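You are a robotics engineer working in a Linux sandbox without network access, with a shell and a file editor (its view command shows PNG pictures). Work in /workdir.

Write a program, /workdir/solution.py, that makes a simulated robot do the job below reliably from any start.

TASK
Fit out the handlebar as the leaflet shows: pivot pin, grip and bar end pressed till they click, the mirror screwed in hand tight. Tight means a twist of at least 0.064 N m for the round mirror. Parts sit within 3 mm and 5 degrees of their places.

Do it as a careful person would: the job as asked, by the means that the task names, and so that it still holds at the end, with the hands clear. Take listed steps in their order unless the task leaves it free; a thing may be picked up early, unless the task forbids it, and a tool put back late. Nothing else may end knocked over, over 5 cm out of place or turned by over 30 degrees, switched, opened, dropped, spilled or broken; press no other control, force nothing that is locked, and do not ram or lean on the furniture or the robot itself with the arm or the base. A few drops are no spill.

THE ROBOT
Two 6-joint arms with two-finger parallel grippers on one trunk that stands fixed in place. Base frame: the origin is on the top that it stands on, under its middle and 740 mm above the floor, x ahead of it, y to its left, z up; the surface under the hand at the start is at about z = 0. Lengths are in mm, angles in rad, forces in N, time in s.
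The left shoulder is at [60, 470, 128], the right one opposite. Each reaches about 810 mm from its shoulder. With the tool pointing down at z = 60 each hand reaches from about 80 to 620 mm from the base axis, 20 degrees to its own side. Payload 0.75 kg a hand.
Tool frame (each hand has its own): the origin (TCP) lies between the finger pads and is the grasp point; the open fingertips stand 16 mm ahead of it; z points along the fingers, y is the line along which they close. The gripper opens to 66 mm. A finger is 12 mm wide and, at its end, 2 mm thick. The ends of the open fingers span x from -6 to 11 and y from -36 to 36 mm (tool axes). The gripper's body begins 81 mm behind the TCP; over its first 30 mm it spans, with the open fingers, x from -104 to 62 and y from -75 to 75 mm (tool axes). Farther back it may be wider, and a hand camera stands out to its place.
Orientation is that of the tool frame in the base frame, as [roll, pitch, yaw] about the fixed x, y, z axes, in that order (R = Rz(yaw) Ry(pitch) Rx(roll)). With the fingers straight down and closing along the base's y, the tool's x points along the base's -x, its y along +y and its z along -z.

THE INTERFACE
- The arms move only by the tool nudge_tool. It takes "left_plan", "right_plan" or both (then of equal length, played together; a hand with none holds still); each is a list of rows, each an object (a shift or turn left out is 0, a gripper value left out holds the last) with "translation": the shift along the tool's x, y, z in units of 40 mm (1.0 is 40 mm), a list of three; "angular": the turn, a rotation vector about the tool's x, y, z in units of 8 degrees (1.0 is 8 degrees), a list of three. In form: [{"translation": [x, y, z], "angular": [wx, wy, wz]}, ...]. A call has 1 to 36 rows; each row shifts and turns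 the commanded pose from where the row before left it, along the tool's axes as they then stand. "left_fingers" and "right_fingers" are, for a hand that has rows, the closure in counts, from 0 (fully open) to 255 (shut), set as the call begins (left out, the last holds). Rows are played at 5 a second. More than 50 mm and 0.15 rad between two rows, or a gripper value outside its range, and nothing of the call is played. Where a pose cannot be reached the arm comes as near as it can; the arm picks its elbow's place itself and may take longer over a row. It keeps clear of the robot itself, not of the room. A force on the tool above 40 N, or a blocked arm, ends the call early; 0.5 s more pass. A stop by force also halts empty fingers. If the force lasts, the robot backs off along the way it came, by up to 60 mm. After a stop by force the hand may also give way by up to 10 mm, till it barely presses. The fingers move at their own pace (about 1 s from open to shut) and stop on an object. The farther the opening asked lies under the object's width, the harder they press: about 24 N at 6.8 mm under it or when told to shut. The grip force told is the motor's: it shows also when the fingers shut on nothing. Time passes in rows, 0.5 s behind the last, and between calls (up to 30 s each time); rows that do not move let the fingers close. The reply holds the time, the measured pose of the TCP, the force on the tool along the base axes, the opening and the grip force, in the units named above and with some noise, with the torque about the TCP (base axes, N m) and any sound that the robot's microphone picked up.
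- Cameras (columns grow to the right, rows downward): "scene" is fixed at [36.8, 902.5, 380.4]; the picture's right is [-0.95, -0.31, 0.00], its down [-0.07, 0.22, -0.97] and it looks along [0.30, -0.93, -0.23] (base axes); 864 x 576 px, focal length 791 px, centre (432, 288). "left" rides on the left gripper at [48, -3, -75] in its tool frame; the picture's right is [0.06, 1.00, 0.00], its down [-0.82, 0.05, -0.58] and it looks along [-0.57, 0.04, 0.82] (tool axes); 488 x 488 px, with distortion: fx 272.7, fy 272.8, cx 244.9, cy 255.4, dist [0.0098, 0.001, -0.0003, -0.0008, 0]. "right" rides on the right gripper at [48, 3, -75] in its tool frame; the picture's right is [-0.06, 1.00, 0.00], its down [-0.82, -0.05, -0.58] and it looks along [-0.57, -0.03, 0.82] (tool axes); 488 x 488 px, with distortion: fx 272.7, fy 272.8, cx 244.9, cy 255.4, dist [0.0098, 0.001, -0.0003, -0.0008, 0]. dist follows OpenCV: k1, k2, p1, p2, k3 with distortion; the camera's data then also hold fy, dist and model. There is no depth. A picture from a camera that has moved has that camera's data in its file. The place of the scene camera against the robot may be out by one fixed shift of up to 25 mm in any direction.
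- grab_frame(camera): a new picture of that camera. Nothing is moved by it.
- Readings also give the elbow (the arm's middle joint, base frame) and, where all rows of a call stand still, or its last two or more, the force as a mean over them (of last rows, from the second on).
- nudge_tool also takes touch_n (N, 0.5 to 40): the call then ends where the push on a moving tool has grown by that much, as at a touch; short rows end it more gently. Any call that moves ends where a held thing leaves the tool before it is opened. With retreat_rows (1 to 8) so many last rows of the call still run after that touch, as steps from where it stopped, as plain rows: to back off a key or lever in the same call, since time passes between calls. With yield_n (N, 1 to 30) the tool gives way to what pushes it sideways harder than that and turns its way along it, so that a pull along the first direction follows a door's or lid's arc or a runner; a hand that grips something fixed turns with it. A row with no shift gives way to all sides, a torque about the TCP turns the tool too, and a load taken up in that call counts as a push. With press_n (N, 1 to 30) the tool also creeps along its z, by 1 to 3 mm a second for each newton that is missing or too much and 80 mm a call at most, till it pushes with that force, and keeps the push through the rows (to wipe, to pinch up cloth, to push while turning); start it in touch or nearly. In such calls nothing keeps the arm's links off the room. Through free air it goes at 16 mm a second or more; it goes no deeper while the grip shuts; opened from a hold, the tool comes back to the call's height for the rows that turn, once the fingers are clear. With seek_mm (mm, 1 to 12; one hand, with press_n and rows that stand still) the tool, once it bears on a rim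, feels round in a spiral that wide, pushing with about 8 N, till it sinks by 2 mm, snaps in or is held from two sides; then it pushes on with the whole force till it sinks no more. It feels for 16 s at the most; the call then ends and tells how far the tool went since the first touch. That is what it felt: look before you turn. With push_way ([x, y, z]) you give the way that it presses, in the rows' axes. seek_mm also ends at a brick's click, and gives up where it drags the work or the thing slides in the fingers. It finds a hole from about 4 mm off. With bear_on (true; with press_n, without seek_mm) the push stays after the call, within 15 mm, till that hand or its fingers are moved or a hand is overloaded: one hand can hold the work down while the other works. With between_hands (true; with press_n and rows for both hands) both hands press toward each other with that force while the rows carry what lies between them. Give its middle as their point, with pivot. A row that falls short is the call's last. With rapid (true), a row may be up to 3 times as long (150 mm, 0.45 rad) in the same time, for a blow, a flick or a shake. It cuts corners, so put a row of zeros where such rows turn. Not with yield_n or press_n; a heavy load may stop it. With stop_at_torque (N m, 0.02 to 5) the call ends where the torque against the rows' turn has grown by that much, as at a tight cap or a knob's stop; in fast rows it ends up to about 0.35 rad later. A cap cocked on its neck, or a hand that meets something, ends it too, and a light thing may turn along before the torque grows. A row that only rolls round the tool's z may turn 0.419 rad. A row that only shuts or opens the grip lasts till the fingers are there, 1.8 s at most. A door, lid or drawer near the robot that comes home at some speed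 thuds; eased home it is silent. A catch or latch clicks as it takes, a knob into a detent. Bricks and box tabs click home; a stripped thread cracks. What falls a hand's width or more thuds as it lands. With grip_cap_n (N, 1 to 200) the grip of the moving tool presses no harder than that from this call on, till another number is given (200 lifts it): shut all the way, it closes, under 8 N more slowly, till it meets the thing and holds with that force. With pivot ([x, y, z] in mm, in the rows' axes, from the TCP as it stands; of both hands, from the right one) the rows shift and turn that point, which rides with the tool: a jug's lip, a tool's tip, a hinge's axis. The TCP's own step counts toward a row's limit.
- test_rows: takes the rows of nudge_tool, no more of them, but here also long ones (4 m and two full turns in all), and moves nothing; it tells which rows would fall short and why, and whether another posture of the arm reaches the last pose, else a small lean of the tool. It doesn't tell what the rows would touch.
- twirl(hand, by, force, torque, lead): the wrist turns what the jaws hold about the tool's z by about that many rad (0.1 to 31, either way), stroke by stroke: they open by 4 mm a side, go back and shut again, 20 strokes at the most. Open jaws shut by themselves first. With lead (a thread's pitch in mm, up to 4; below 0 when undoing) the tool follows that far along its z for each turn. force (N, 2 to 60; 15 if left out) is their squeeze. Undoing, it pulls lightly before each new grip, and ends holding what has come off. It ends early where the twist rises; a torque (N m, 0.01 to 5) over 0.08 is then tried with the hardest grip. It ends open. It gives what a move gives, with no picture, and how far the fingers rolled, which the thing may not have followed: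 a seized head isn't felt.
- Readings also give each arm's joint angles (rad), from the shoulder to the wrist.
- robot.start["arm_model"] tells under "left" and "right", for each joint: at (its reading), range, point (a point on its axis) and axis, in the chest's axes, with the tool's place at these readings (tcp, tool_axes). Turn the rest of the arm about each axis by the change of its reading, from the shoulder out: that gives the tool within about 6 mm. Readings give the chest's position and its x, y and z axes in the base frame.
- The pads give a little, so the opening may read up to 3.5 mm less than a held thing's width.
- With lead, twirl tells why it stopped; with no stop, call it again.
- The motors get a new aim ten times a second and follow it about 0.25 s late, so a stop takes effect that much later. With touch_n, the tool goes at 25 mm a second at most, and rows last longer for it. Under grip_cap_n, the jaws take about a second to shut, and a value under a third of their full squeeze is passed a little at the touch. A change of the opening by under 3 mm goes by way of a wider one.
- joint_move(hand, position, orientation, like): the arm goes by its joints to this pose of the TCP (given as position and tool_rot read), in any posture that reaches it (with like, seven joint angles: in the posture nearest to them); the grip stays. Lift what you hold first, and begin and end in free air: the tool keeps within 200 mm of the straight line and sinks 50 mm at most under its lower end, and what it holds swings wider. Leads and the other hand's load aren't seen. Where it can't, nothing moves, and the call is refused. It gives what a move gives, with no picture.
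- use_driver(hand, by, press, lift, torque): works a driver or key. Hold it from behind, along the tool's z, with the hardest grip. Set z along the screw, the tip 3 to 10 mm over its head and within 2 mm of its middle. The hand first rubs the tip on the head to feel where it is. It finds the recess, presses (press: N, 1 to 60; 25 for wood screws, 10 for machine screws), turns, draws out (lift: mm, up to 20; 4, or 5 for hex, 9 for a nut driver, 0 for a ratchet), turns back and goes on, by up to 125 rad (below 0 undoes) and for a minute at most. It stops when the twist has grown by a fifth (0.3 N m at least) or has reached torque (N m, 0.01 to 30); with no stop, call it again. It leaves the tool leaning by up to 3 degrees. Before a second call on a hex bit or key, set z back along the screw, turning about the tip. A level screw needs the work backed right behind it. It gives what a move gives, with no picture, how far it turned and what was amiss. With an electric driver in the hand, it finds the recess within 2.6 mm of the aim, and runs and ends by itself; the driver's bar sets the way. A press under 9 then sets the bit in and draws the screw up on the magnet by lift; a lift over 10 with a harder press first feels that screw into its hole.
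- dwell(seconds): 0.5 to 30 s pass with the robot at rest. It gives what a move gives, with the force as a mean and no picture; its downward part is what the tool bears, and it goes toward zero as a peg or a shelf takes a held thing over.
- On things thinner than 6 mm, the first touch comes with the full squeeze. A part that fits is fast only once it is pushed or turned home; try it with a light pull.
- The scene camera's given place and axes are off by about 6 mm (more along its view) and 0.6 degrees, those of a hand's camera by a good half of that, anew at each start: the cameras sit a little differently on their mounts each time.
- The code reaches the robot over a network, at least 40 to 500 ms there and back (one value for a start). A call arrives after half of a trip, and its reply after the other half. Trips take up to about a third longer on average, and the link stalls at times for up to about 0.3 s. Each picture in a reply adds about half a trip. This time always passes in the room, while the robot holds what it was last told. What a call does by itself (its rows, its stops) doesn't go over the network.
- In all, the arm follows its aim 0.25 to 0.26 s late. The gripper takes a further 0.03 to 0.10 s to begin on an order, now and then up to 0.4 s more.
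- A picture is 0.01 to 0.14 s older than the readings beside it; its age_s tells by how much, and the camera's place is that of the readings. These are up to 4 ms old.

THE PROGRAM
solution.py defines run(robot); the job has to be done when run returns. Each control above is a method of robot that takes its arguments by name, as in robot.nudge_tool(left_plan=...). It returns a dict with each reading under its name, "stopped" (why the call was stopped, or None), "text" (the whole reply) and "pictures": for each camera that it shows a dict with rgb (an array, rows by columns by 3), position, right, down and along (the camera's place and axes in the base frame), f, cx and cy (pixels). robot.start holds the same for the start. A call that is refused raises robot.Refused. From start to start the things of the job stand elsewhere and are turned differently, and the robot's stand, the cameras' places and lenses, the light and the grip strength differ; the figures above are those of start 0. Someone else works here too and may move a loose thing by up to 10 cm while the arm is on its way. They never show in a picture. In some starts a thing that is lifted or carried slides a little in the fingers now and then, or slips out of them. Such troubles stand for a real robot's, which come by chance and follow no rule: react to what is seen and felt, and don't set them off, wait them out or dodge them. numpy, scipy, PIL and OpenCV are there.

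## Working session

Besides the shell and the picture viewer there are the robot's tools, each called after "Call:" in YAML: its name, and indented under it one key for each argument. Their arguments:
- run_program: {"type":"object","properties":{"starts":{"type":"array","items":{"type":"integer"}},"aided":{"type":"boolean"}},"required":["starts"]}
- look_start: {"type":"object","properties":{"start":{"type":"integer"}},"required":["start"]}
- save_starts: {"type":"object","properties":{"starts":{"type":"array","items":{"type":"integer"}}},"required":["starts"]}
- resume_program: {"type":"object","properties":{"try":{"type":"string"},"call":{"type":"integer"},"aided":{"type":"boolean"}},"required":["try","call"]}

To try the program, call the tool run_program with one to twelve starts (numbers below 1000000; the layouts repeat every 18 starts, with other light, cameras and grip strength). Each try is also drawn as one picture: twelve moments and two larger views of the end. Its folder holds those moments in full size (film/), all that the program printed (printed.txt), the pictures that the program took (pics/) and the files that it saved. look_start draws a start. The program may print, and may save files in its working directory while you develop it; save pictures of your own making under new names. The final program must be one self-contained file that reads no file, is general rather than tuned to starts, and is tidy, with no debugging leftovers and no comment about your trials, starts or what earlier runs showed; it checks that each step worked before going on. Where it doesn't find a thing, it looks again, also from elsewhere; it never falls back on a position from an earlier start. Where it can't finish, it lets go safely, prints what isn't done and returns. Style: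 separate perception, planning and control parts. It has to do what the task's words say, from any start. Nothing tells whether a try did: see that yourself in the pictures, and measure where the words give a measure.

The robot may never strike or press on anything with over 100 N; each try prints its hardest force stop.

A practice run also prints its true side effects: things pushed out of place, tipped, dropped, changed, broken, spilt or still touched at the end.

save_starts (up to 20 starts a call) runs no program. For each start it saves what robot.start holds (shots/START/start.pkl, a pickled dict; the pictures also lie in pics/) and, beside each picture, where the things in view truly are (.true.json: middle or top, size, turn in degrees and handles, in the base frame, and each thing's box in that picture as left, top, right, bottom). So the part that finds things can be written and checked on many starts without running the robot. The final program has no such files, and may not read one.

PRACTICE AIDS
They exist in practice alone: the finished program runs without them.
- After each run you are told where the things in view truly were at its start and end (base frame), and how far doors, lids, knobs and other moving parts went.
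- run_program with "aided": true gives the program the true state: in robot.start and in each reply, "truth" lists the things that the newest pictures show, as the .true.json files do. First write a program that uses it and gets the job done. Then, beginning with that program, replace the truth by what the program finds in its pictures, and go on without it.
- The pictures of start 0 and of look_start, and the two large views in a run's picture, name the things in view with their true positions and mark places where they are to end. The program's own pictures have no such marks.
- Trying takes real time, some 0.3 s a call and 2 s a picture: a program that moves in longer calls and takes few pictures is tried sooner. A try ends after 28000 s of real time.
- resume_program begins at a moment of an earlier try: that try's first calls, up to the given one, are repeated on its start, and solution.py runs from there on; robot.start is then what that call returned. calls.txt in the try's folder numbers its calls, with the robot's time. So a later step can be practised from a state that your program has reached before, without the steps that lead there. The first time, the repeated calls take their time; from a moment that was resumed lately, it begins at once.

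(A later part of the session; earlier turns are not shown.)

```bash
cd /workdir; for s in 10 1 7 3; do echo == $s; grep -E "REPLY|TRUE|adv to .* pivot|watched pivot|wiggle|watched brake" runs/023_start$s/log.txt | cut -c1-170 | awk '/not seen/{exit} {print}' | head -42; done
```

```text
== 10
[61 235s] watched brake lever d 41.5 aside [ 0.6  0.  -1.3] ang [-1.2 -0.8  1. ] F [ 0. -0. -2.] w 8.6
[65 247s] watched brake lever d 29.9 aside [0.2 0.  0.1] ang [ 0.2 -0.   0.2] F [5. 4. 1.] w 8.6
[69 257s] watched brake lever d 24.4 aside [-0.5  0.  -0.3] ang [-0.   0.1 -0. ] F [5. 4. 1.] w 8.6
[70 262s] wiggle brake lever
[71 273s] wiggled brake lever d 20.5 aside [ 0.5  0.  -0.5] ang [ 0.4 -0.2 -0.6] F [ 7.  5. -3.] w 8.6
[75 282s] watched brake lever d 21.1 aside [-1.8  0.  -1.6] ang [ 1.7 -1.6 -1.8] F [ 7. 11. -1.] w 8.6
[80 295s] watched brake lever d 28.5 aside [ 0.5  0.  -2.1] ang [ 0.4 -0.5  0.9] F [-5. -3. -3.] w 8.6
[86 310s] watched brake lever d 23.6 aside [ 1.6  0.  -0.2] ang [-0.1 -0.   0.4] F [7. 4. 1.] w 8.6
[87 315s] wiggle brake lever
[88 324s] wiggled brake lever d 15.1 aside [ 4.   0.  -2.7] ang [-0.2  0.  -0.3] F [13.  7. -2.] w 8.6
[92 334s] watched brake lever d 12.8 aside [0.4 0.  0.5] ang [-0.9  1.4 -0.3] F [13.  8. -0.] w 8.6
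[97 351s] watched brake lever d -0.6 aside [1.2 0.  0.1] ang [ 0.4 -0.1 -0.2] F [10.  9.  0.] w 8.6
[104 367s]   TRUE brake lever [ 2.3 49.1 82. ] yaw -1.0 tilt 2 stub [268.0, -13.0, 57.0] -92.0
[124 439s] watched pivot pin d 44.0 aside [-0.8  1.1  0. ] ang [1.7 0.5 0. ] F [2. 1. 1.] w 11.7
[128 450s] watched pivot pin d 30.0 aside [-0.3 -0.   0. ] ang [-0.1  0.1  0. ] F [-1. -2. -2.] w 11.7
[134 466s] watched pivot pin d 24.6 aside [-0.   0.1  0. ] ang [-0.3 -0.4  0. ] F [4. 2. 1.] w 11.7
[135 470s] adv to 17.1 f 2 pivot pin d 15.4 aside [-0.5  0.3  0. ] ang [-0.2 -0.   0. ] F [3. 2. 5.] w 11.7
[138 476s] watched pivot pin d 14.6 aside [-0.5  0.8  0. ] ang [0.5 0.1 0. ] F [2. 3. 5.] w 11.7
[139 481s] adv to 7.6 f 2 pivot pin d 7.1 aside [-0.6  0.9  0. ] ang [ 0.1 -0.   0. ] F [-2.  0.  6.] w 11.7
[140 485s] REPLY nudge_tool ['heard: snap']
[140 485s] adv to 0.1 f 2 pivot pin d 1.1 aside [-0.4  0.8  0. ] ang [ 0.1 -0.   0. ] F [-2.  0.  7.] w 11.7
[145 501s] adv to -0.5 f 2 pivot pin d -0.3 aside [-0.3  0.4  0. ] ang [-0.  0.  0.] F [-3. -1. 10.] w 11.7
[146 503s] adv to -0.5 f 6 pivot pin d -0.4 aside [-0.2  0.3  0. ] ang [-0.  0.  0.] F [ 4.  4. 18.] w 11.7
[147 506s] adv to -0.5 f 10 pivot pin d -0.5 aside [-0.2  0.3  0. ] ang [ 0.1 -0.2  0. ] F [ 3.  2. 15.] w 11.7
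[148 509s] adv to -0.5 f 14 pivot pin d -0.6 aside [-0.3  0.2  0. ] ang [ 0.1 -0.   0. ] F [-5. -4. 13.] w 11.7
[149 511s] adv to -0.5 f 18 pivot pin d -0.6 aside [-0.3  0.1  0. ] ang [ 0.1 -0.   0. ] F [-1.  1. 18.] w 11.7
[150 514s] adv to -0.5 f 22 pivot pin d -0.6 aside [-0.2 -0.1  0. ] ang [-0. -0.  0.] F [ 1.  1. 20.] w 11.7
[155 530s] adv to -0.5 f 2 pivot pin d -0.9 aside [-0.3  0.1  0. ] ang [-0. -0.  0.] F [-5. -3.  1.] w 11.7
[156 533s] adv to -0.5 f 6 pivot pin d -1.0 aside [-0.3  0.   0. ] ang [-0. -0.  0.] F [ 0.  1. 12.] w 11.7
[157 536s] adv to -0.5 f 10 pivot pin d -1.0 aside [-0.3  0.   0. ] ang [-0. -0.  0.] F [ 2.  2. 15.] w 11.7
[158 539s] adv to -0.5 f 14 pivot pin d -0.9 aside [-0.3  0.   0. ] ang [0. 0. 0.] F [-3. -3. 13.] w 11.7
[159 541s] adv to -0.5 f 18 pivot pin d -0.9 aside [-0.3  0.   0. ] ang [-0.   0.1  0. ] F [-5. -3. 16.] w 11.7
[160 545s] adv to -0.5 f 22 pivot pin d -1.0 aside [-0.4  0.   0. ] ang [-0.   0.1  0. ] F [ 5.  3. 21.] w 11.7
[165 561s] adv to -0.5 f 2 pivot pin d -0.9 aside [-0.4  0.2  0. ] ang [0.  0.2 0. ] F [-10.  -5.  -5.] w 11.7
[166 564s] adv to -0.5 f 6 pivot pin d -0.9 aside [-0.4  0.2  0. ] ang [0.  0.2 0. ] F [-1.  1.  1.] w 11.7
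[167 566s] adv to -0.5 f 10 pivot pin d -0.9 aside [-0.4  0.2  0. ] ang [0.  0.2 0. ] F [ 3.  2. -2.] w 11.7
[168 569s] adv to -0.5 f 14 pivot pin d -1.0 aside [-0.2  0.1  0. ] ang [ 0.2 -0.2  0. ] F [8. 6. 8.] w 11.7
[169 572s] adv to -0.5 f 18 pivot pin d -0.8 aside [-0.2  0.   0. ] ang [ 0.1 -0.1  0. ] F [-8. -3. 16.] w 11.7
[170 575s] adv to -0.5 f 22 pivot pin d -1.0 aside [-0.3  0.   0. ] ang [ 0.1 -0.   0. ] F [-3. -1. 24.] w 11.7
[175 591s] adv to -0.5 f 2 pivot pin d -0.9 aside [-0.3  0.2  0. ] ang [-0.1  0.2  0. ] F [-8. -3.  2.] w 11.7
[176 593s] adv to -0.5 f 6 pivot pin d -0.9 aside [-0.2  0.2  0. ] ang [ 0.1 -0.1  0. ] F [8. 6. 6.] w 11.7
[177 596s] adv to -0.5 f 10 pivot pin d -0.9 aside [-0.2  0.3  0. ] ang [ 0.2 -0.1  0. ] F [1. 2. 8.] w 11.7
== 1
[43 166s] REPLY nudge_tool ['stopped in row 10 (right hand): the force on the tool passed its limit at 40 N (the readings are from after the stop); the commanded pose is 
[62 218s] REPLY nudge_tool ['stopped in row 9 (right hand): the force on the tool passed its limit at 40 N (the readings are from after the stop); the commanded pose is n
[132 478s] watched brake lever d 44.8 aside [-2.  0. -4.] ang [0.7 3.1 1.1] F [ 5.  3. -0.] w 8.8
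[136 490s] watched brake lever d 30.4 aside [-1.1  0.  -0.3] ang [0.  0.1 0.1] F [ 3.  3. -0.] w 8.8
[144 510s] watched brake lever d 24.0 aside [-0.7  0.  -1.7] ang [ 0.2 -0.   0.2] F [-5. -4. -2.] w 8.8
[148 521s] watched brake lever d 24.9 aside [0.4 0.  0.2] ang [ 0.6 -0.2  0.2] F [6. 4. 0.] w 8.8
[149 525s] wiggle brake lever
[150 535s] wiggled brake lever d 15.3 aside [ 0.6  0.  -1. ] ang [-0.6 -0.  -0.4] F [ 3.  1. -4.] w 8.8
[154 545s] watched brake lever d 11.5 aside [ 0.5  0.  -0.5] ang [ 0.5 -0.4 -0.5] F [ 9.  5. -2.] w 8.8
[158 556s] watched brake lever d 0.2 aside [ 0.   0.  -0.5] ang [ 0.4 -0.7  0. ] F [ 1.  1. -3.] w 8.8
[165 572s]   TRUE brake lever [-0.3 50.  83. ] yaw 0.0 tilt 2 stub [252.0, -6.0, 57.0] -88.0
[184 640s] watched pivot pin d 45.4 aside [0.1 3.  0. ] ang [1.4 1.3 0. ] F [3. 1. 1.] w 11.7
[188 652s] watched pivot pin d 33.4 aside [-0.9  1.1  0. ] ang [ 0.2 -0.   0. ] F [0. 1. 1.] w 11.7
[196 674s] watched pivot pin d 25.8 aside [0.4 0.4 0. ] ang [-0.4 -0.1  0. ] F [-1. -1. -0.] w 11.7
[197 679s] adv to 17.1 f 2 pivot pin d 16.6 aside [-0.5  0.6  0. ] ang [-0.1  0.   0. ] F [2. 1. 4.] w 11.7
[200 686s] watched pivot pin d 15.5 aside [-0.7  0.7  0. ] ang [0.4 0.3 0. ] F [2. 2. 3.] w 11.7
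[201 690s] adv to 8.5 f 2 pivot pin d 6.7 aside [-0.6  0.3  0. ] ang [0.  0.1 0. ] F [3. 2. 8.] w 11.7
[202 693s] adv to -0.3 f 2 pivot pin d 2.1 aside [-0.2  0.5  0. ] ang [ 0.1 -0.1  0. ] F [1. 1. 9.] w 11.7
[203 696s] REPLY nudge_tool ['heard: snap']
[203 696s] adv to -0.5 f 2 pivot pin d 1.2 aside [-0.4  0.7  0. ] ang [ 0.1 -0.1  0. ] F [ 1.  1. 10.] w 11.7
[208 710s] adv to -0.5 f 2 pivot pin d 0.4 aside [-0.1  0.2  0. ] ang [-0.  -0.2  0. ] F [-1. -0. 10.] w 11.9
[209 712s] adv to -0.5 f 6 pivot pin d 0.3 aside [0.  0.2 0. ] ang [-0.  -0.2  0. ] F [-7. -4.  8.] w 11.9
[210 714s] adv to -0.5 f 10 pivot pin d 0.2 aside [-0.1  0.1  0. ] ang [-0.1  0.1  0. ] F [-7. -4. 11.] w 11.9
[211 717s] adv to -0.5 f 14 pivot pin d 0.1 aside [-0.   0.1  0. ] ang [-0.  -0.1  0. ] F [ 5.  3. 17.] w 11.9
[212 719s] adv to -0.5 f 18 pivot pin d -0.0 aside [-0.1  0.1  0. ] ang [ 0.1 -0.1  0. ] F [-2. -2. 19.] w 11.9
[213 722s] adv to -0.5 f 22 pivot pin d 0.1 aside [-0.   0.1  0. ] ang [ 0.1 -0.1  0. ] F [-4. -3. 18.] w 11.9
[218 737s] adv to -0.5 f 2 pivot pin d -0.1 aside [0.  0.1 0. ] ang [-0.1  0.1  0. ] F [-5. -4.  5.] w 11.9
[219 739s] adv to -0.5 f 6 pivot pin d -0.1 aside [-0.1  0.   0. ] ang [-0.2  0.1  0. ] F [ 4.  3. 12.] w 11.7
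[220 742s] adv to -0.5 f 10 pivot pin d -0.1 aside [-0.1 -0.   0. ] ang [-0.  -0.1  0. ] F [8. 5. 8.] w 11.7
[221 745s] adv to -0.5 f 14 pivot pin d -0.0 aside [0.  0.2 0. ] ang [ 0.1 -0.2  0. ] F [ 2.  2. 12.] w 11.7
[222 748s] adv to -0.5 f 18 pivot pin d -0.0 aside [-0.   0.2  0. ] ang [ 0.2 -0.2  0. ] F [-5. -3. 17.] w 11.9
[223 750s] adv to -0.5 f 22 pivot pin d -0.0 aside [-0.2  0.2  0. ] ang [ 0.1 -0.1  0. ] F [ 0. -1. 23.] w 11.9
[228 764s] adv to -0.5 f 2 pivot pin d 0.0 aside [0.1 0.1 0. ] ang [ 0.1 -0.1  0. ] F [-7. -3.  4.] w 11.9
[229 767s] adv to -0.5 f 6 pivot pin d -0.0 aside [0.1 0.1 0. ] ang [ 0.1 -0.   0. ] F [-4. -1. 10.] w 11.9
[230 769s] adv to -0.5 f 10 pivot pin d -0.0 aside [0.1 0.2 0. ] ang [-0.  -0.1  0. ] F [-0. -1. 14.] w 11.9
[231 771s] adv to -0.5 f 14 pivot pin d -0.0 aside [0.  0.2 0. ] ang [-0. -0.  0.] F [-5. -3. 14.] w 11.9
[232 774s] adv to -0.5 f 18 pivot pin d 0.0 aside [-0.   0.3  0. ] ang [ 0.2 -0.   0. ] F [-1.  1. 20.] w 11.9
[233 776s] adv to -0.5 f 22 pivot pin d 0.0 aside [-0.   0.3  0. ] ang [ 0.2 -0.   0. ] F [-5. -3. 21.] w 11.9
[238 791s] adv to -0.5 f 2 pivot pin d -0.1 aside [0.1 0.  0. ] ang [-0.1  0.1  0. ] F [-5. -3.  4.] w 11.9
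[239 794s] adv to -0.5 f 6 pivot pin d -0.1 aside [-0.   0.1  0. ] ang [-0.1  0.1  0. ] F [3. 2. 6.] w 11.9
[240 796s] adv to -0.5 f 10 pivot pin d -0.1 aside [-0.   0.1  0. ] ang [-0.1  0.1  0. ] F [7. 3. 6.] w 11.7
[241 798s] adv to -0.5 f 14 pivot pin d -0.2 aside [-0.1  0.4  0. ] ang [ 0.1 -0.3  0. ] F [8. 5. 9.] w 11.7
== 7
[43 174s] REPLY nudge_tool ['stopped in row 15 (right hand): the held thing left the tool; the commanded pose is now the measured one']
[68 250s] watched brake lever d 43.3 aside [-1.   0.  -2.4] ang [ 0.6 -0.4  0.3] F [ 3.  0. -1.] w 8.7
[72 260s] watched brake lever d 30.0 aside [-0.4  0.  -0.6] ang [-0.2 -0.  -0. ] F [6. 2. 1.] w 8.7
[77 273s] watched brake lever d 24.5 aside [0.  0.  0.3] ang [ 0.  0. -0.] F [2. 2. 0.] w 8.7
[78 277s] wiggle brake lever
[79 287s] wiggled brake lever d 15.3 aside [ 1.7  0.  -1.6] ang [-0.4  0.1 -0.3] F [-1. -1. -6.] w 8.7
[83 295s] watched brake lever d 11.5 aside [ 1.8  0.  -0. ] ang [ 0.5 -0.  -0.5] F [ 7.  3. -3.] w 8.7
[88 307s] watched brake lever d 0.1 aside [ 1.1  0.  -0.6] ang [ 1.2 -0.6 -0.6] F [12.  6.  0.] w 8.7
[95 321s]   TRUE brake lever [ 1.4 49.8 82. ] yaw -1.0 tilt 2 stub [257.0, -4.0, 57.0] -78.0
[115 375s] watched pivot pin d 45.3 aside [-0.6 -1.7  0. ] ang [0.4 0.7 0. ] F [2. 0. 1.] w 11.7
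[119 384s] watched pivot pin d 30.6 aside [ 1.8 -0.4  0. ] ang [ 0.6 -0.1  0. ] F [7. 2. 2.] w 11.7
[127 401s] watched pivot pin d 25.8 aside [-0.4 -0.3  0. ] ang [0.5 0.6 0. ] F [ 2. -0.  0.] w 11.7
[128 405s] adv to 17.1 f 2 pivot pin d 18.1 aside [-0.4  0.2  0. ] ang [0.2 0.3 0. ] F [1. 1. 2.] w 11.7
[131 411s] watched pivot pin d 18.0 aside [-0.6  0.4  0. ] ang [0.7 0.5 0. ] F [ 1. -0.  2.] w 11.7
[132 415s] adv to 11.0 f 2 pivot pin d 8.6 aside [-0.5  0.4  0. ] ang [0.1 0.4 0. ] F [3. 0. 6.] w 11.7
[133 418s] adv to 1.6 f 2 pivot pin d 3.7 aside [-0.5  0.4  0. ] ang [0.1 0.2 0. ] F [-0.  1.  9.] w 11.5
[134 421s] REPLY nudge_tool ['heard: snap']
[134 421s] adv to -0.5 f 2 pivot pin d 1.8 aside [-0.5  0.3  0. ] ang [0.  0.3 0. ] F [-0.  1. 13.] w 11.7
[139 433s] adv to -0.5 f 2 pivot pin d 1.8 aside [-0.2  0.5  0. ] ang [0.2 0.3 0. ] F [ 2.  1. 14.] w 11.7
[140 436s] adv to -0.5 f 6 pivot pin d 1.8 aside [-0.2  0.5  0. ] ang [0.2 0.2 0. ] F [ 4.  1. 14.] w 11.7
[141 439s] adv to -0.5 f 10 pivot pin d 1.8 aside [-0.1  0.5  0. ] ang [ 0.1 -0.   0. ] F [ 1.  1. 18.] w 11.5
[142 441s] adv to -0.5 f 14 pivot pin d 1.8 aside [-0.1  0.5  0. ] ang [ 0.2 -0.1  0. ] F [ 4.  1. 25.] w 11.5
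[143 445s] adv to -0.5 f 18 pivot pin d 1.8 aside [-0.   0.5  0. ] ang [ 0.1 -0.3  0. ] F [ 1.  0. 23.] w 11.5
[144 447s] adv to -0.5 f 22 pivot pin d 1.7 aside [-0.   0.5  0. ] ang [ 0.1 -0.3  0. ] F [-0.  1. 26.] w 11.5
[149 459s] adv to -0.5 f 2 pivot pin d 1.8 aside [-0.1  0.3  0. ] ang [0.1 0.  0. ] F [-8. -1.  9.] w 11.7
[150 462s] adv to -0.5 f 6 pivot pin d 1.8 aside [-0.1  0.4  0. ] ang [0.1 0.1 0. ] F [-2.  2. 17.] w 11.7
[151 465s] adv to -0.5 f 10 pivot pin d 1.8 aside [-0.1  0.4  0. ] ang [0.2 0.1 0. ] F [ 2.  2. 21.] w 11.7
[152 468s] adv to -0.5 f 14 pivot pin d 1.7 aside [-0.1  0.4  0. ] ang [0.2 0.  0. ] F [ 2.  2. 25.] w 11.7
[153 471s] adv to -0.5 f 18 pivot pin d 1.7 aside [-0.1  0.4  0. ] ang [ 0.1 -0.1  0. ] F [ 3.  2. 27.] w 11.5
[154 474s] adv to -0.5 f 22 pivot pin d 1.7 aside [-0.1  0.4  0. ] ang [ 0.1 -0.1  0. ] F [ 1.  1. 27.] w 11.5
[159 488s] adv to -0.5 f 2 pivot pin d 1.8 aside [0.1 0.4 0. ] ang [ 0.1 -0.1  0. ] F [-5. -2.  8.] w 11.5
[160 490s] adv to -0.5 f 6 pivot pin d 1.8 aside [0.1 0.4 0. ] ang [ 0.1 -0.1  0. ] F [ 1.  2. 18.] w 11.7
[161 494s] adv to -0.5 f 10 pivot pin d 1.8 aside [0.1 0.5 0. ] ang [ 0.2 -0.1  0. ] F [ 0.  1. 18.] w 11.5
[162 496s] adv to -0.5 f 14 pivot pin d 1.8 aside [0.  0.4 0. ] ang [ 0.1 -0.2  0. ] F [ 0.  1. 22.] w 11.5
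[163 500s] adv to -0.5 f 18 pivot pin d 1.8 aside [0.  0.4 0. ] ang [ 0.1 -0.2  0. ] F [ 1.  1. 24.] w 11.5
[164 503s] adv to -0.5 f 22 pivot pin d 1.8 aside [0.  0.4 0. ] ang [ 0.1 -0.2  0. ] F [ 1.  1. 28.] w 11.5
[169 517s] adv to -0.5 f 2 pivot pin d 1.8 aside [0.1 0.5 0. ] ang [ 0.2 -0.2  0. ] F [-7. -2.  8.] w 11.7
[170 520s] adv to -0.5 f 6 pivot pin d 1.8 aside [0.  0.4 0. ] ang [ 0.1 -0.2  0. ] F [-5. -1. 14.] w 11.7
[171 523s] adv to -0.5 f 10 pivot pin d 1.8 aside [0.  0.4 0. ] ang [ 0.1 -0.2  0. ] F [-4. -1. 19.] w 11.7
[172 526s] adv to -0.5 f 14 pivot pin d 1.8 aside [0.1 0.4 0. ] ang [ 0.1 -0.3  0. ] F [-4. -1. 21.] w 11.7
[173 529s] adv to -0.5 f 18 pivot pin d 1.8 aside [0.  0.5 0. ] ang [ 0.2 -0.2  0. ] F [-3.  0. 22.] w 11.7
[174 532s] adv to -0.5 f 22 pivot pin d 1.8 aside [0.  0.5 0. ] ang [ 0.2 -0.2  0. ] F [-1.  1. 27.] w 11.5
== 3
[47 175s] REPLY nudge_tool ['stopped in row 36 (right hand): the held thing left the tool; the commanded pose is now the measured one']
[97 324s] watched brake lever d 43.3 aside [-0.1  0.  -0.7] ang [-1.8 -1.5  0.5] F [ 0.  1. -1.] w 8.7
[101 333s] watched brake lever d 30.0 aside [-0.2  0.  -1.8] ang [-0.1  0.  -0.1] F [ 3.  0. -1.] w 8.7
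[107 346s] watched brake lever d 24.2 aside [ 0.   0.  -0.3] ang [-0.1  0.3 -0.1] F [8. 3. 1.] w 8.7
[111 354s] watched brake lever d 13.2 aside [ 0.7  0.  -0.4] ang [ 0.  -0.4 -0.3] F [12.  5.  1.] w 8.7
[116 365s] watched brake lever d -0.2 aside [ 0.7  0.  -0.4] ang [ 0.5 -0.5 -0.7] F [13.  8.  1.] w 8.7
[123 376s]   TRUE brake lever [ 2.5 49.9 82. ] yaw -1.0 tilt 2 stub [241.0, -10.0, 57.0] -86.0
[142 444s] watched pivot pin d 46.6 aside [ 0.8 -0.5  0. ] ang [1.1 1.1 0. ] F [-0.  0. -0.] w 11.8
[146 453s] watched pivot pin d 32.7 aside [ 1.8 -0.6  0. ] ang [1. 0. 0.] F [3. 1. 1.] w 11.8
[151 463s] watched pivot pin d 26.1 aside [-0.  -0.2  0. ] ang [0.3 0.5 0. ] F [-2. -0. -1.] w 11.8
[152 466s] adv to 17.1 f 2 pivot pin d 19.7 aside [0.3 3.1 0. ] ang [ 0.4 -0.3  0. ] F [1. 3. 5.] w 11.8
[152 466s] wiggle pivot pin
[153 476s] wiggled pivot pin d 17.0 aside [-0.7 -0.2  0. ] ang [-0.2  0.2  0. ] F [-7. -2. -1.] w 11.8
[154 479s] adv to 16.1 f 2 pivot pin d 16.1 aside [-0.1 -0.1  0. ] ang [-0.1  0.2  0. ] F [1. 2. 3.] w 11.8
[157 484s] watched pivot pin d 16.7 aside [-0.9  1.1  0. ] ang [1.8 1.4 0. ] F [1. 2. 4.] w 11.8
[158 489s] adv to 9.7 f 2 pivot pin d 10.9 aside [-0.4  1.1  0. ] ang [0.1 0.2 0. ] F [-1. -1.  3.] w 11.8
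[159 492s] adv to 3.9 f 2 pivot pin d 7.3 aside [-0.5  0.5  0. ] ang [0.2 0.1 0. ] F [-0. -0. 11.] w 11.8
[160 496s] adv to 0.3 f 2 pivot pin d 6.0 aside [-0.1  0.6  0. ] ang [ 0.2 -0.1  0. ] F [-2.  0. 12.] w 11.8
[161 499s] adv to -0.5 f 2 pivot pin d 2.6 aside [-0.2  0.4  0. ] ang [0.2 0.1 0. ] F [1. 0. 9.] w 11.8
[162 501s] adv to -0.5 f 2 pivot pin d 2.3 aside [-0.2  0.4  0. ] ang [0.2 0.1 0. ] F [-0.  0.  8.] w 11.8
[163 504s] adv to -0.5 f 6 pivot pin d 2.2 aside [-0.3  0.4  0. ] ang [0.2 0.1 0. ] F [ 1.  2. 19.] w 11.8
[164 507s] adv to -0.5 f 10 pivot pin d 2.2 aside [-0.2  0.4  0. ] ang [ 0.2 -0.   0. ] F [ 2.  1. 21.] w 11.8
[165 510s] adv to -0.5 f 14 pivot pin d 2.2 aside [-0.2  0.4  0. ] ang [ 0.2 -0.   0. ] F [ 2.  1. 26.] w 11.8
[166 513s] adv to -0.5 f 18 pivot pin d 2.2 aside [-0.3  0.3  0. ] ang [ 0.3 -0.2  0. ] F [-0.  0. 24.] w 11.8
[167 516s] adv to -0.5 f 22 pivot pin d 2.2 aside [-0.2  0.5  0. ] ang [ 0.3 -0.3  0. ] F [ 0.  1. 26.] w 11.8
[172 529s] adv to -0.5 f 2 pivot pin d 2.0 aside [0.1 0.3 0. ] ang [ 0.1 -0.3  0. ] F [-4. -2.  7.] w 11.8
[173 532s] adv to -0.5 f 6 pivot pin d 2.1 aside [0.  0.3 0. ] ang [ 0.1 -0.2  0. ] F [-9. -3.  9.] w 11.8
[174 535s] adv to -0.5 f 10 pivot pin d 2.1 aside [-0.1  0.3  0. ] ang [ 0.1 -0.2  0. ] F [-3. -0. 17.] w 11.8
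[175 538s] adv to -0.5 f 14 pivot pin d 2.1 aside [-0.1  0.3  0. ] ang [ 0.1 -0.2  0. ] F [ 1.  1. 23.] w 11.8
[176 542s] adv to -0.5 f 18 pivot pin d 2.1 aside [-0.1  0.3  0. ] ang [ 0.1 -0.2  0. ] F [ 0.  1. 23.] w 11.8
[177 545s] adv to -0.5 f 22 pivot pin d 2.1 aside [-0.1  0.3  0. ] ang [ 0.1 -0.3  0. ] F [ 1.  2. 28.] w 11.8
[182 558s] adv to -0.5 f 2 pivot pin d 2.0 aside [0.  0.3 0. ] ang [ 0.1 -0.3  0. ] F [-5. -2.  8.] w 11.8
[183 561s] adv to -0.5 f 6 pivot pin d 2.1 aside [-0.   0.3  0. ] ang [ 0.1 -0.2  0. ] F [-8. -2.  9.] w 11.8
[184 563s] adv to -0.5 f 10 pivot pin d 2.1 aside [-0.   0.3  0. ] ang [ 0.1 -0.2  0. ] F [-4.  1. 16.] w 11.8
[185 566s] adv to -0.5 f 14 pivot pin d 2.1 aside [-0.   0.3  0. ] ang [ 0.2 -0.2  0. ] F [ 1.  2. 23.] w 11.8
[186 569s] adv to -0.5 f 18 pivot pin d 2.1 aside [-0.   0.3  0. ] ang [ 0.2 -0.2  0. ] F [-0.  3. 24.] w 11.8
[187 572s] adv to -0.5 f 22 pivot pin d 2.2 aside [-0.1  0.3  0. ] ang [ 0.2 -0.2  0. ] F [-0.  2. 28.] w 11.8
[192 584s] adv to -0.5 f 2 pivot pin d 2.1 aside [0.  0.3 0. ] ang [ 0.2 -0.2  0. ] F [-6. -0.  7.] w 11.8
[193 587s] adv to -0.5 f 6 pivot pin d 2.1 aside [0.  0.3 0. ] ang [ 0.2 -0.2  0. ] F [-2.  1. 14.] w 11.8
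[194 591s] adv to -0.5 f 10 pivot pin d 2.1 aside [0.  0.3 0. ] ang [ 0.2 -0.2  0. ] F [-5. -0. 13.] w 11.8
[195 594s] adv to -0.5 f 14 pivot pin d 2.1 aside [0.  0.4 0. ] ang [ 0.3 -0.2  0. ] F [-5.  0. 17.] w 11.8
[196 597s] adv to -0.5 f 18 pivot pin d 2.0 aside [0.  0.4 0. ] ang [ 0.3 -0.2  0. ] F [-0.  1. 23.] w 11.8
```

```bash
cd /workdir; cat dev/zoom.py; python dev/zoom.py 023_start3 "handlebar stub" 40 -72,36,100 170_r 170_l 157_r 157_l 220_r 220_l
```

```text
"""zoom.py RUN KIND px x,y,z(stub frame) TAG... : raw and overlaid crops"""
import sys; exec(open('/workdir/dev/lib.py').read())
run,kind,px,pt=sys.argv[1],KINDS[sys.argv[2]],int(sys.argv[3]),np.array(eval(sys.argv[4]),float); ims=[]
for tag in sys.argv[5:]:
    v=load_view(run,tag); S=v.bodies[STUB.name]; c=place(S,pt); sc=max(1,round(480/px))
    print(tag,'eye in stub frame',place(inverse(S),v.camera[:3,3]).round(),'range',np.linalg.norm(v.camera[:3,3]-c).round())
    items=[(STUB.shape,S)]+([(kind.shape,v.bodies[kind.name])] if kind.name in v.bodies else [])
    a=draw(v,[(STUB.shape[:1],shift(0,0,-5000))],sc,(px,c)); b=draw(v,items,sc,(px,c)); ims.append(np.vstack([a,b]))
cv2.imwrite('/tmp/s.png',np.hstack(ims))
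170_r eye in stub frame [  7. -97. 150.] range 163.0
170_l eye in stub frame [-72.  -1. 184.] range 92.0
157_r eye in stub frame [  7. -97. 150.] range 163.0
157_l eye in stub frame [-70.  -3. 198.] range 106.0
220_r eye in stub frame [  7. -97. 151.] range 163.0
220_l eye in stub frame [-72.  -1. 184.] range 92.0
```

View /tmp/s.png

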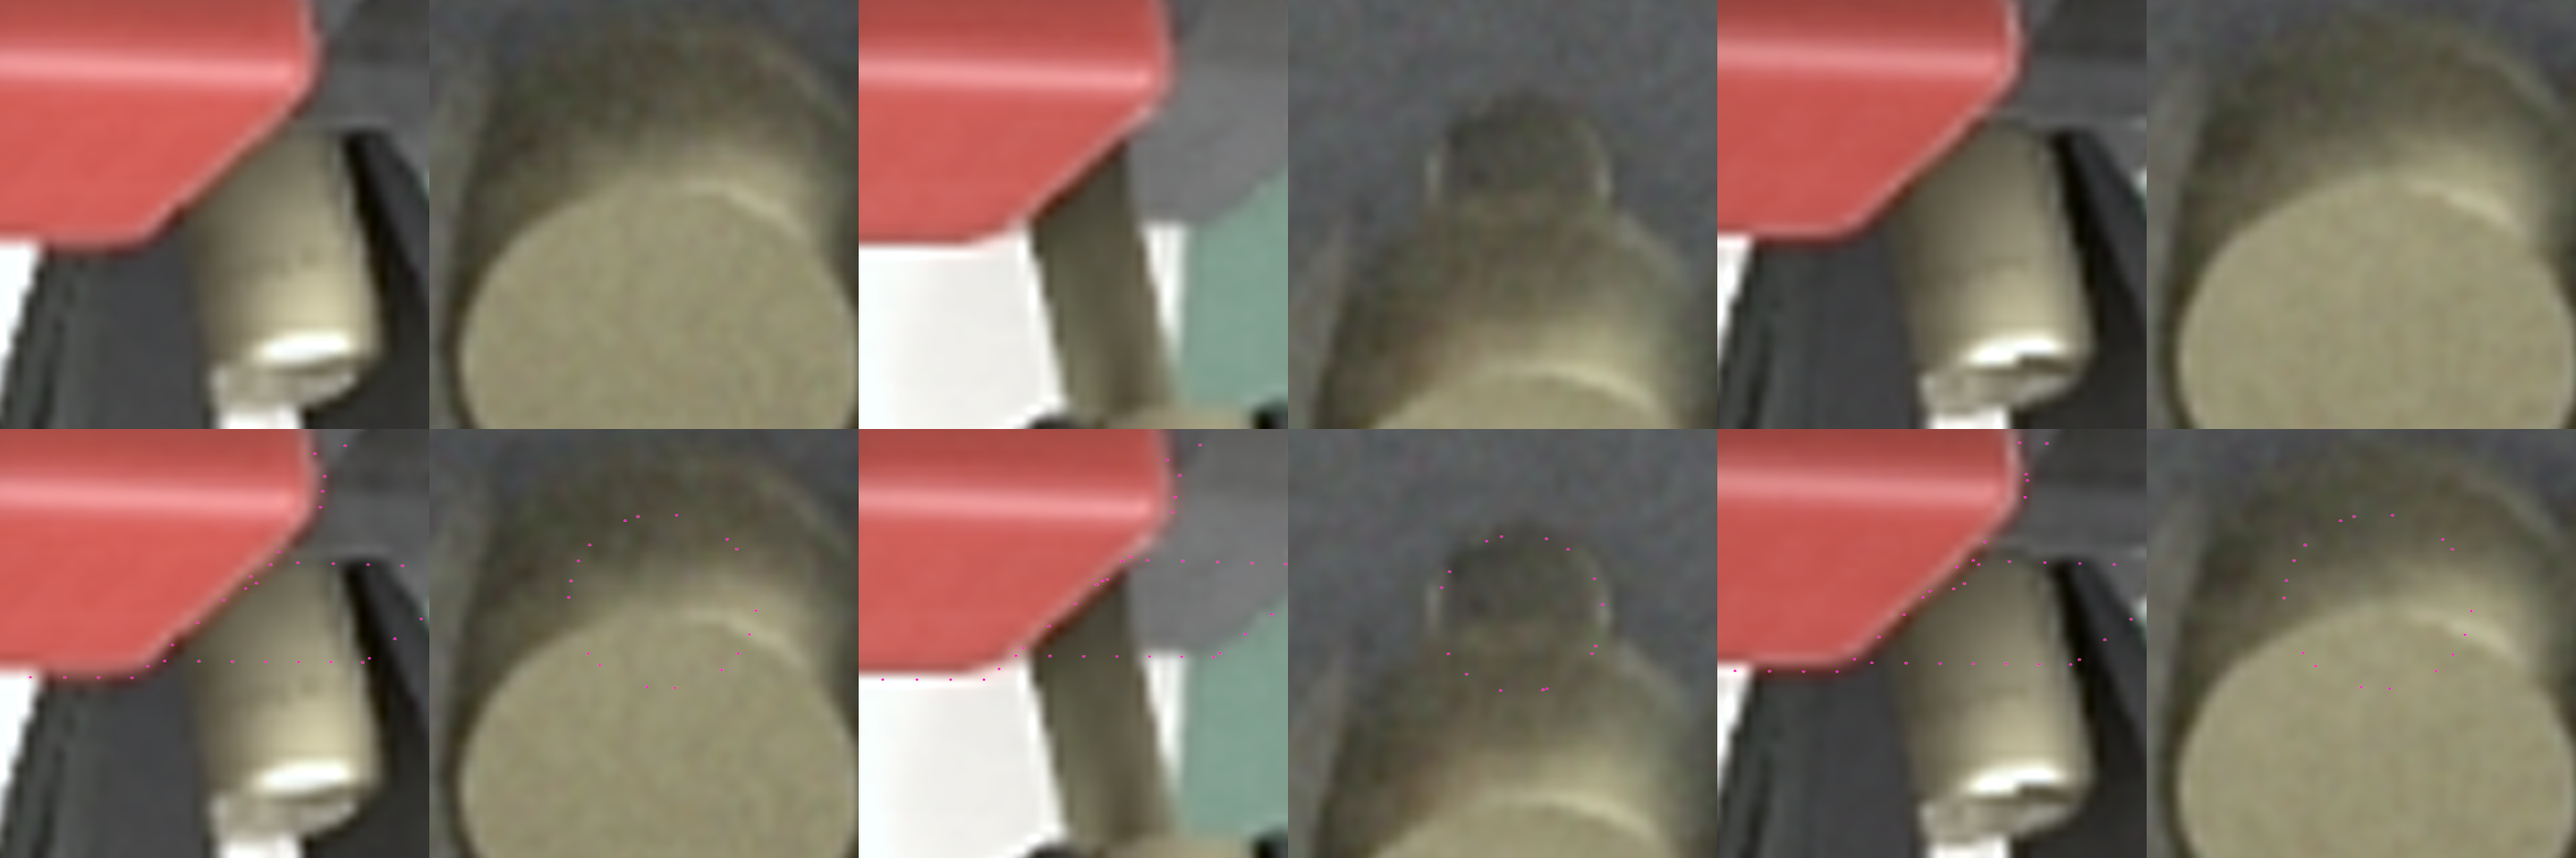

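```bash
cd /workdir; python dev/zoom.py 023_start3 "pivot pin" 120 -72,36,100 170_r 170_l 157_l 151_l; python -c "
import cv2;a=cv2.imread('/tmp/s.png');cv2.imwrite('/tmp/s.png',cv2.resize(a,None,fx=.8,fy=.8,interpolation=cv2.INTER_AREA))"
```

```text
170_r eye in stub frame [  7. -97. 150.] range 163.0
170_l eye in stub frame [-72.  -1. 184.] range 92.0
157_l eye in stub frame [-70.  -3. 198.] range 106.0
151_l eye in stub frame [-70.  -4. 208.] range 115.0
```

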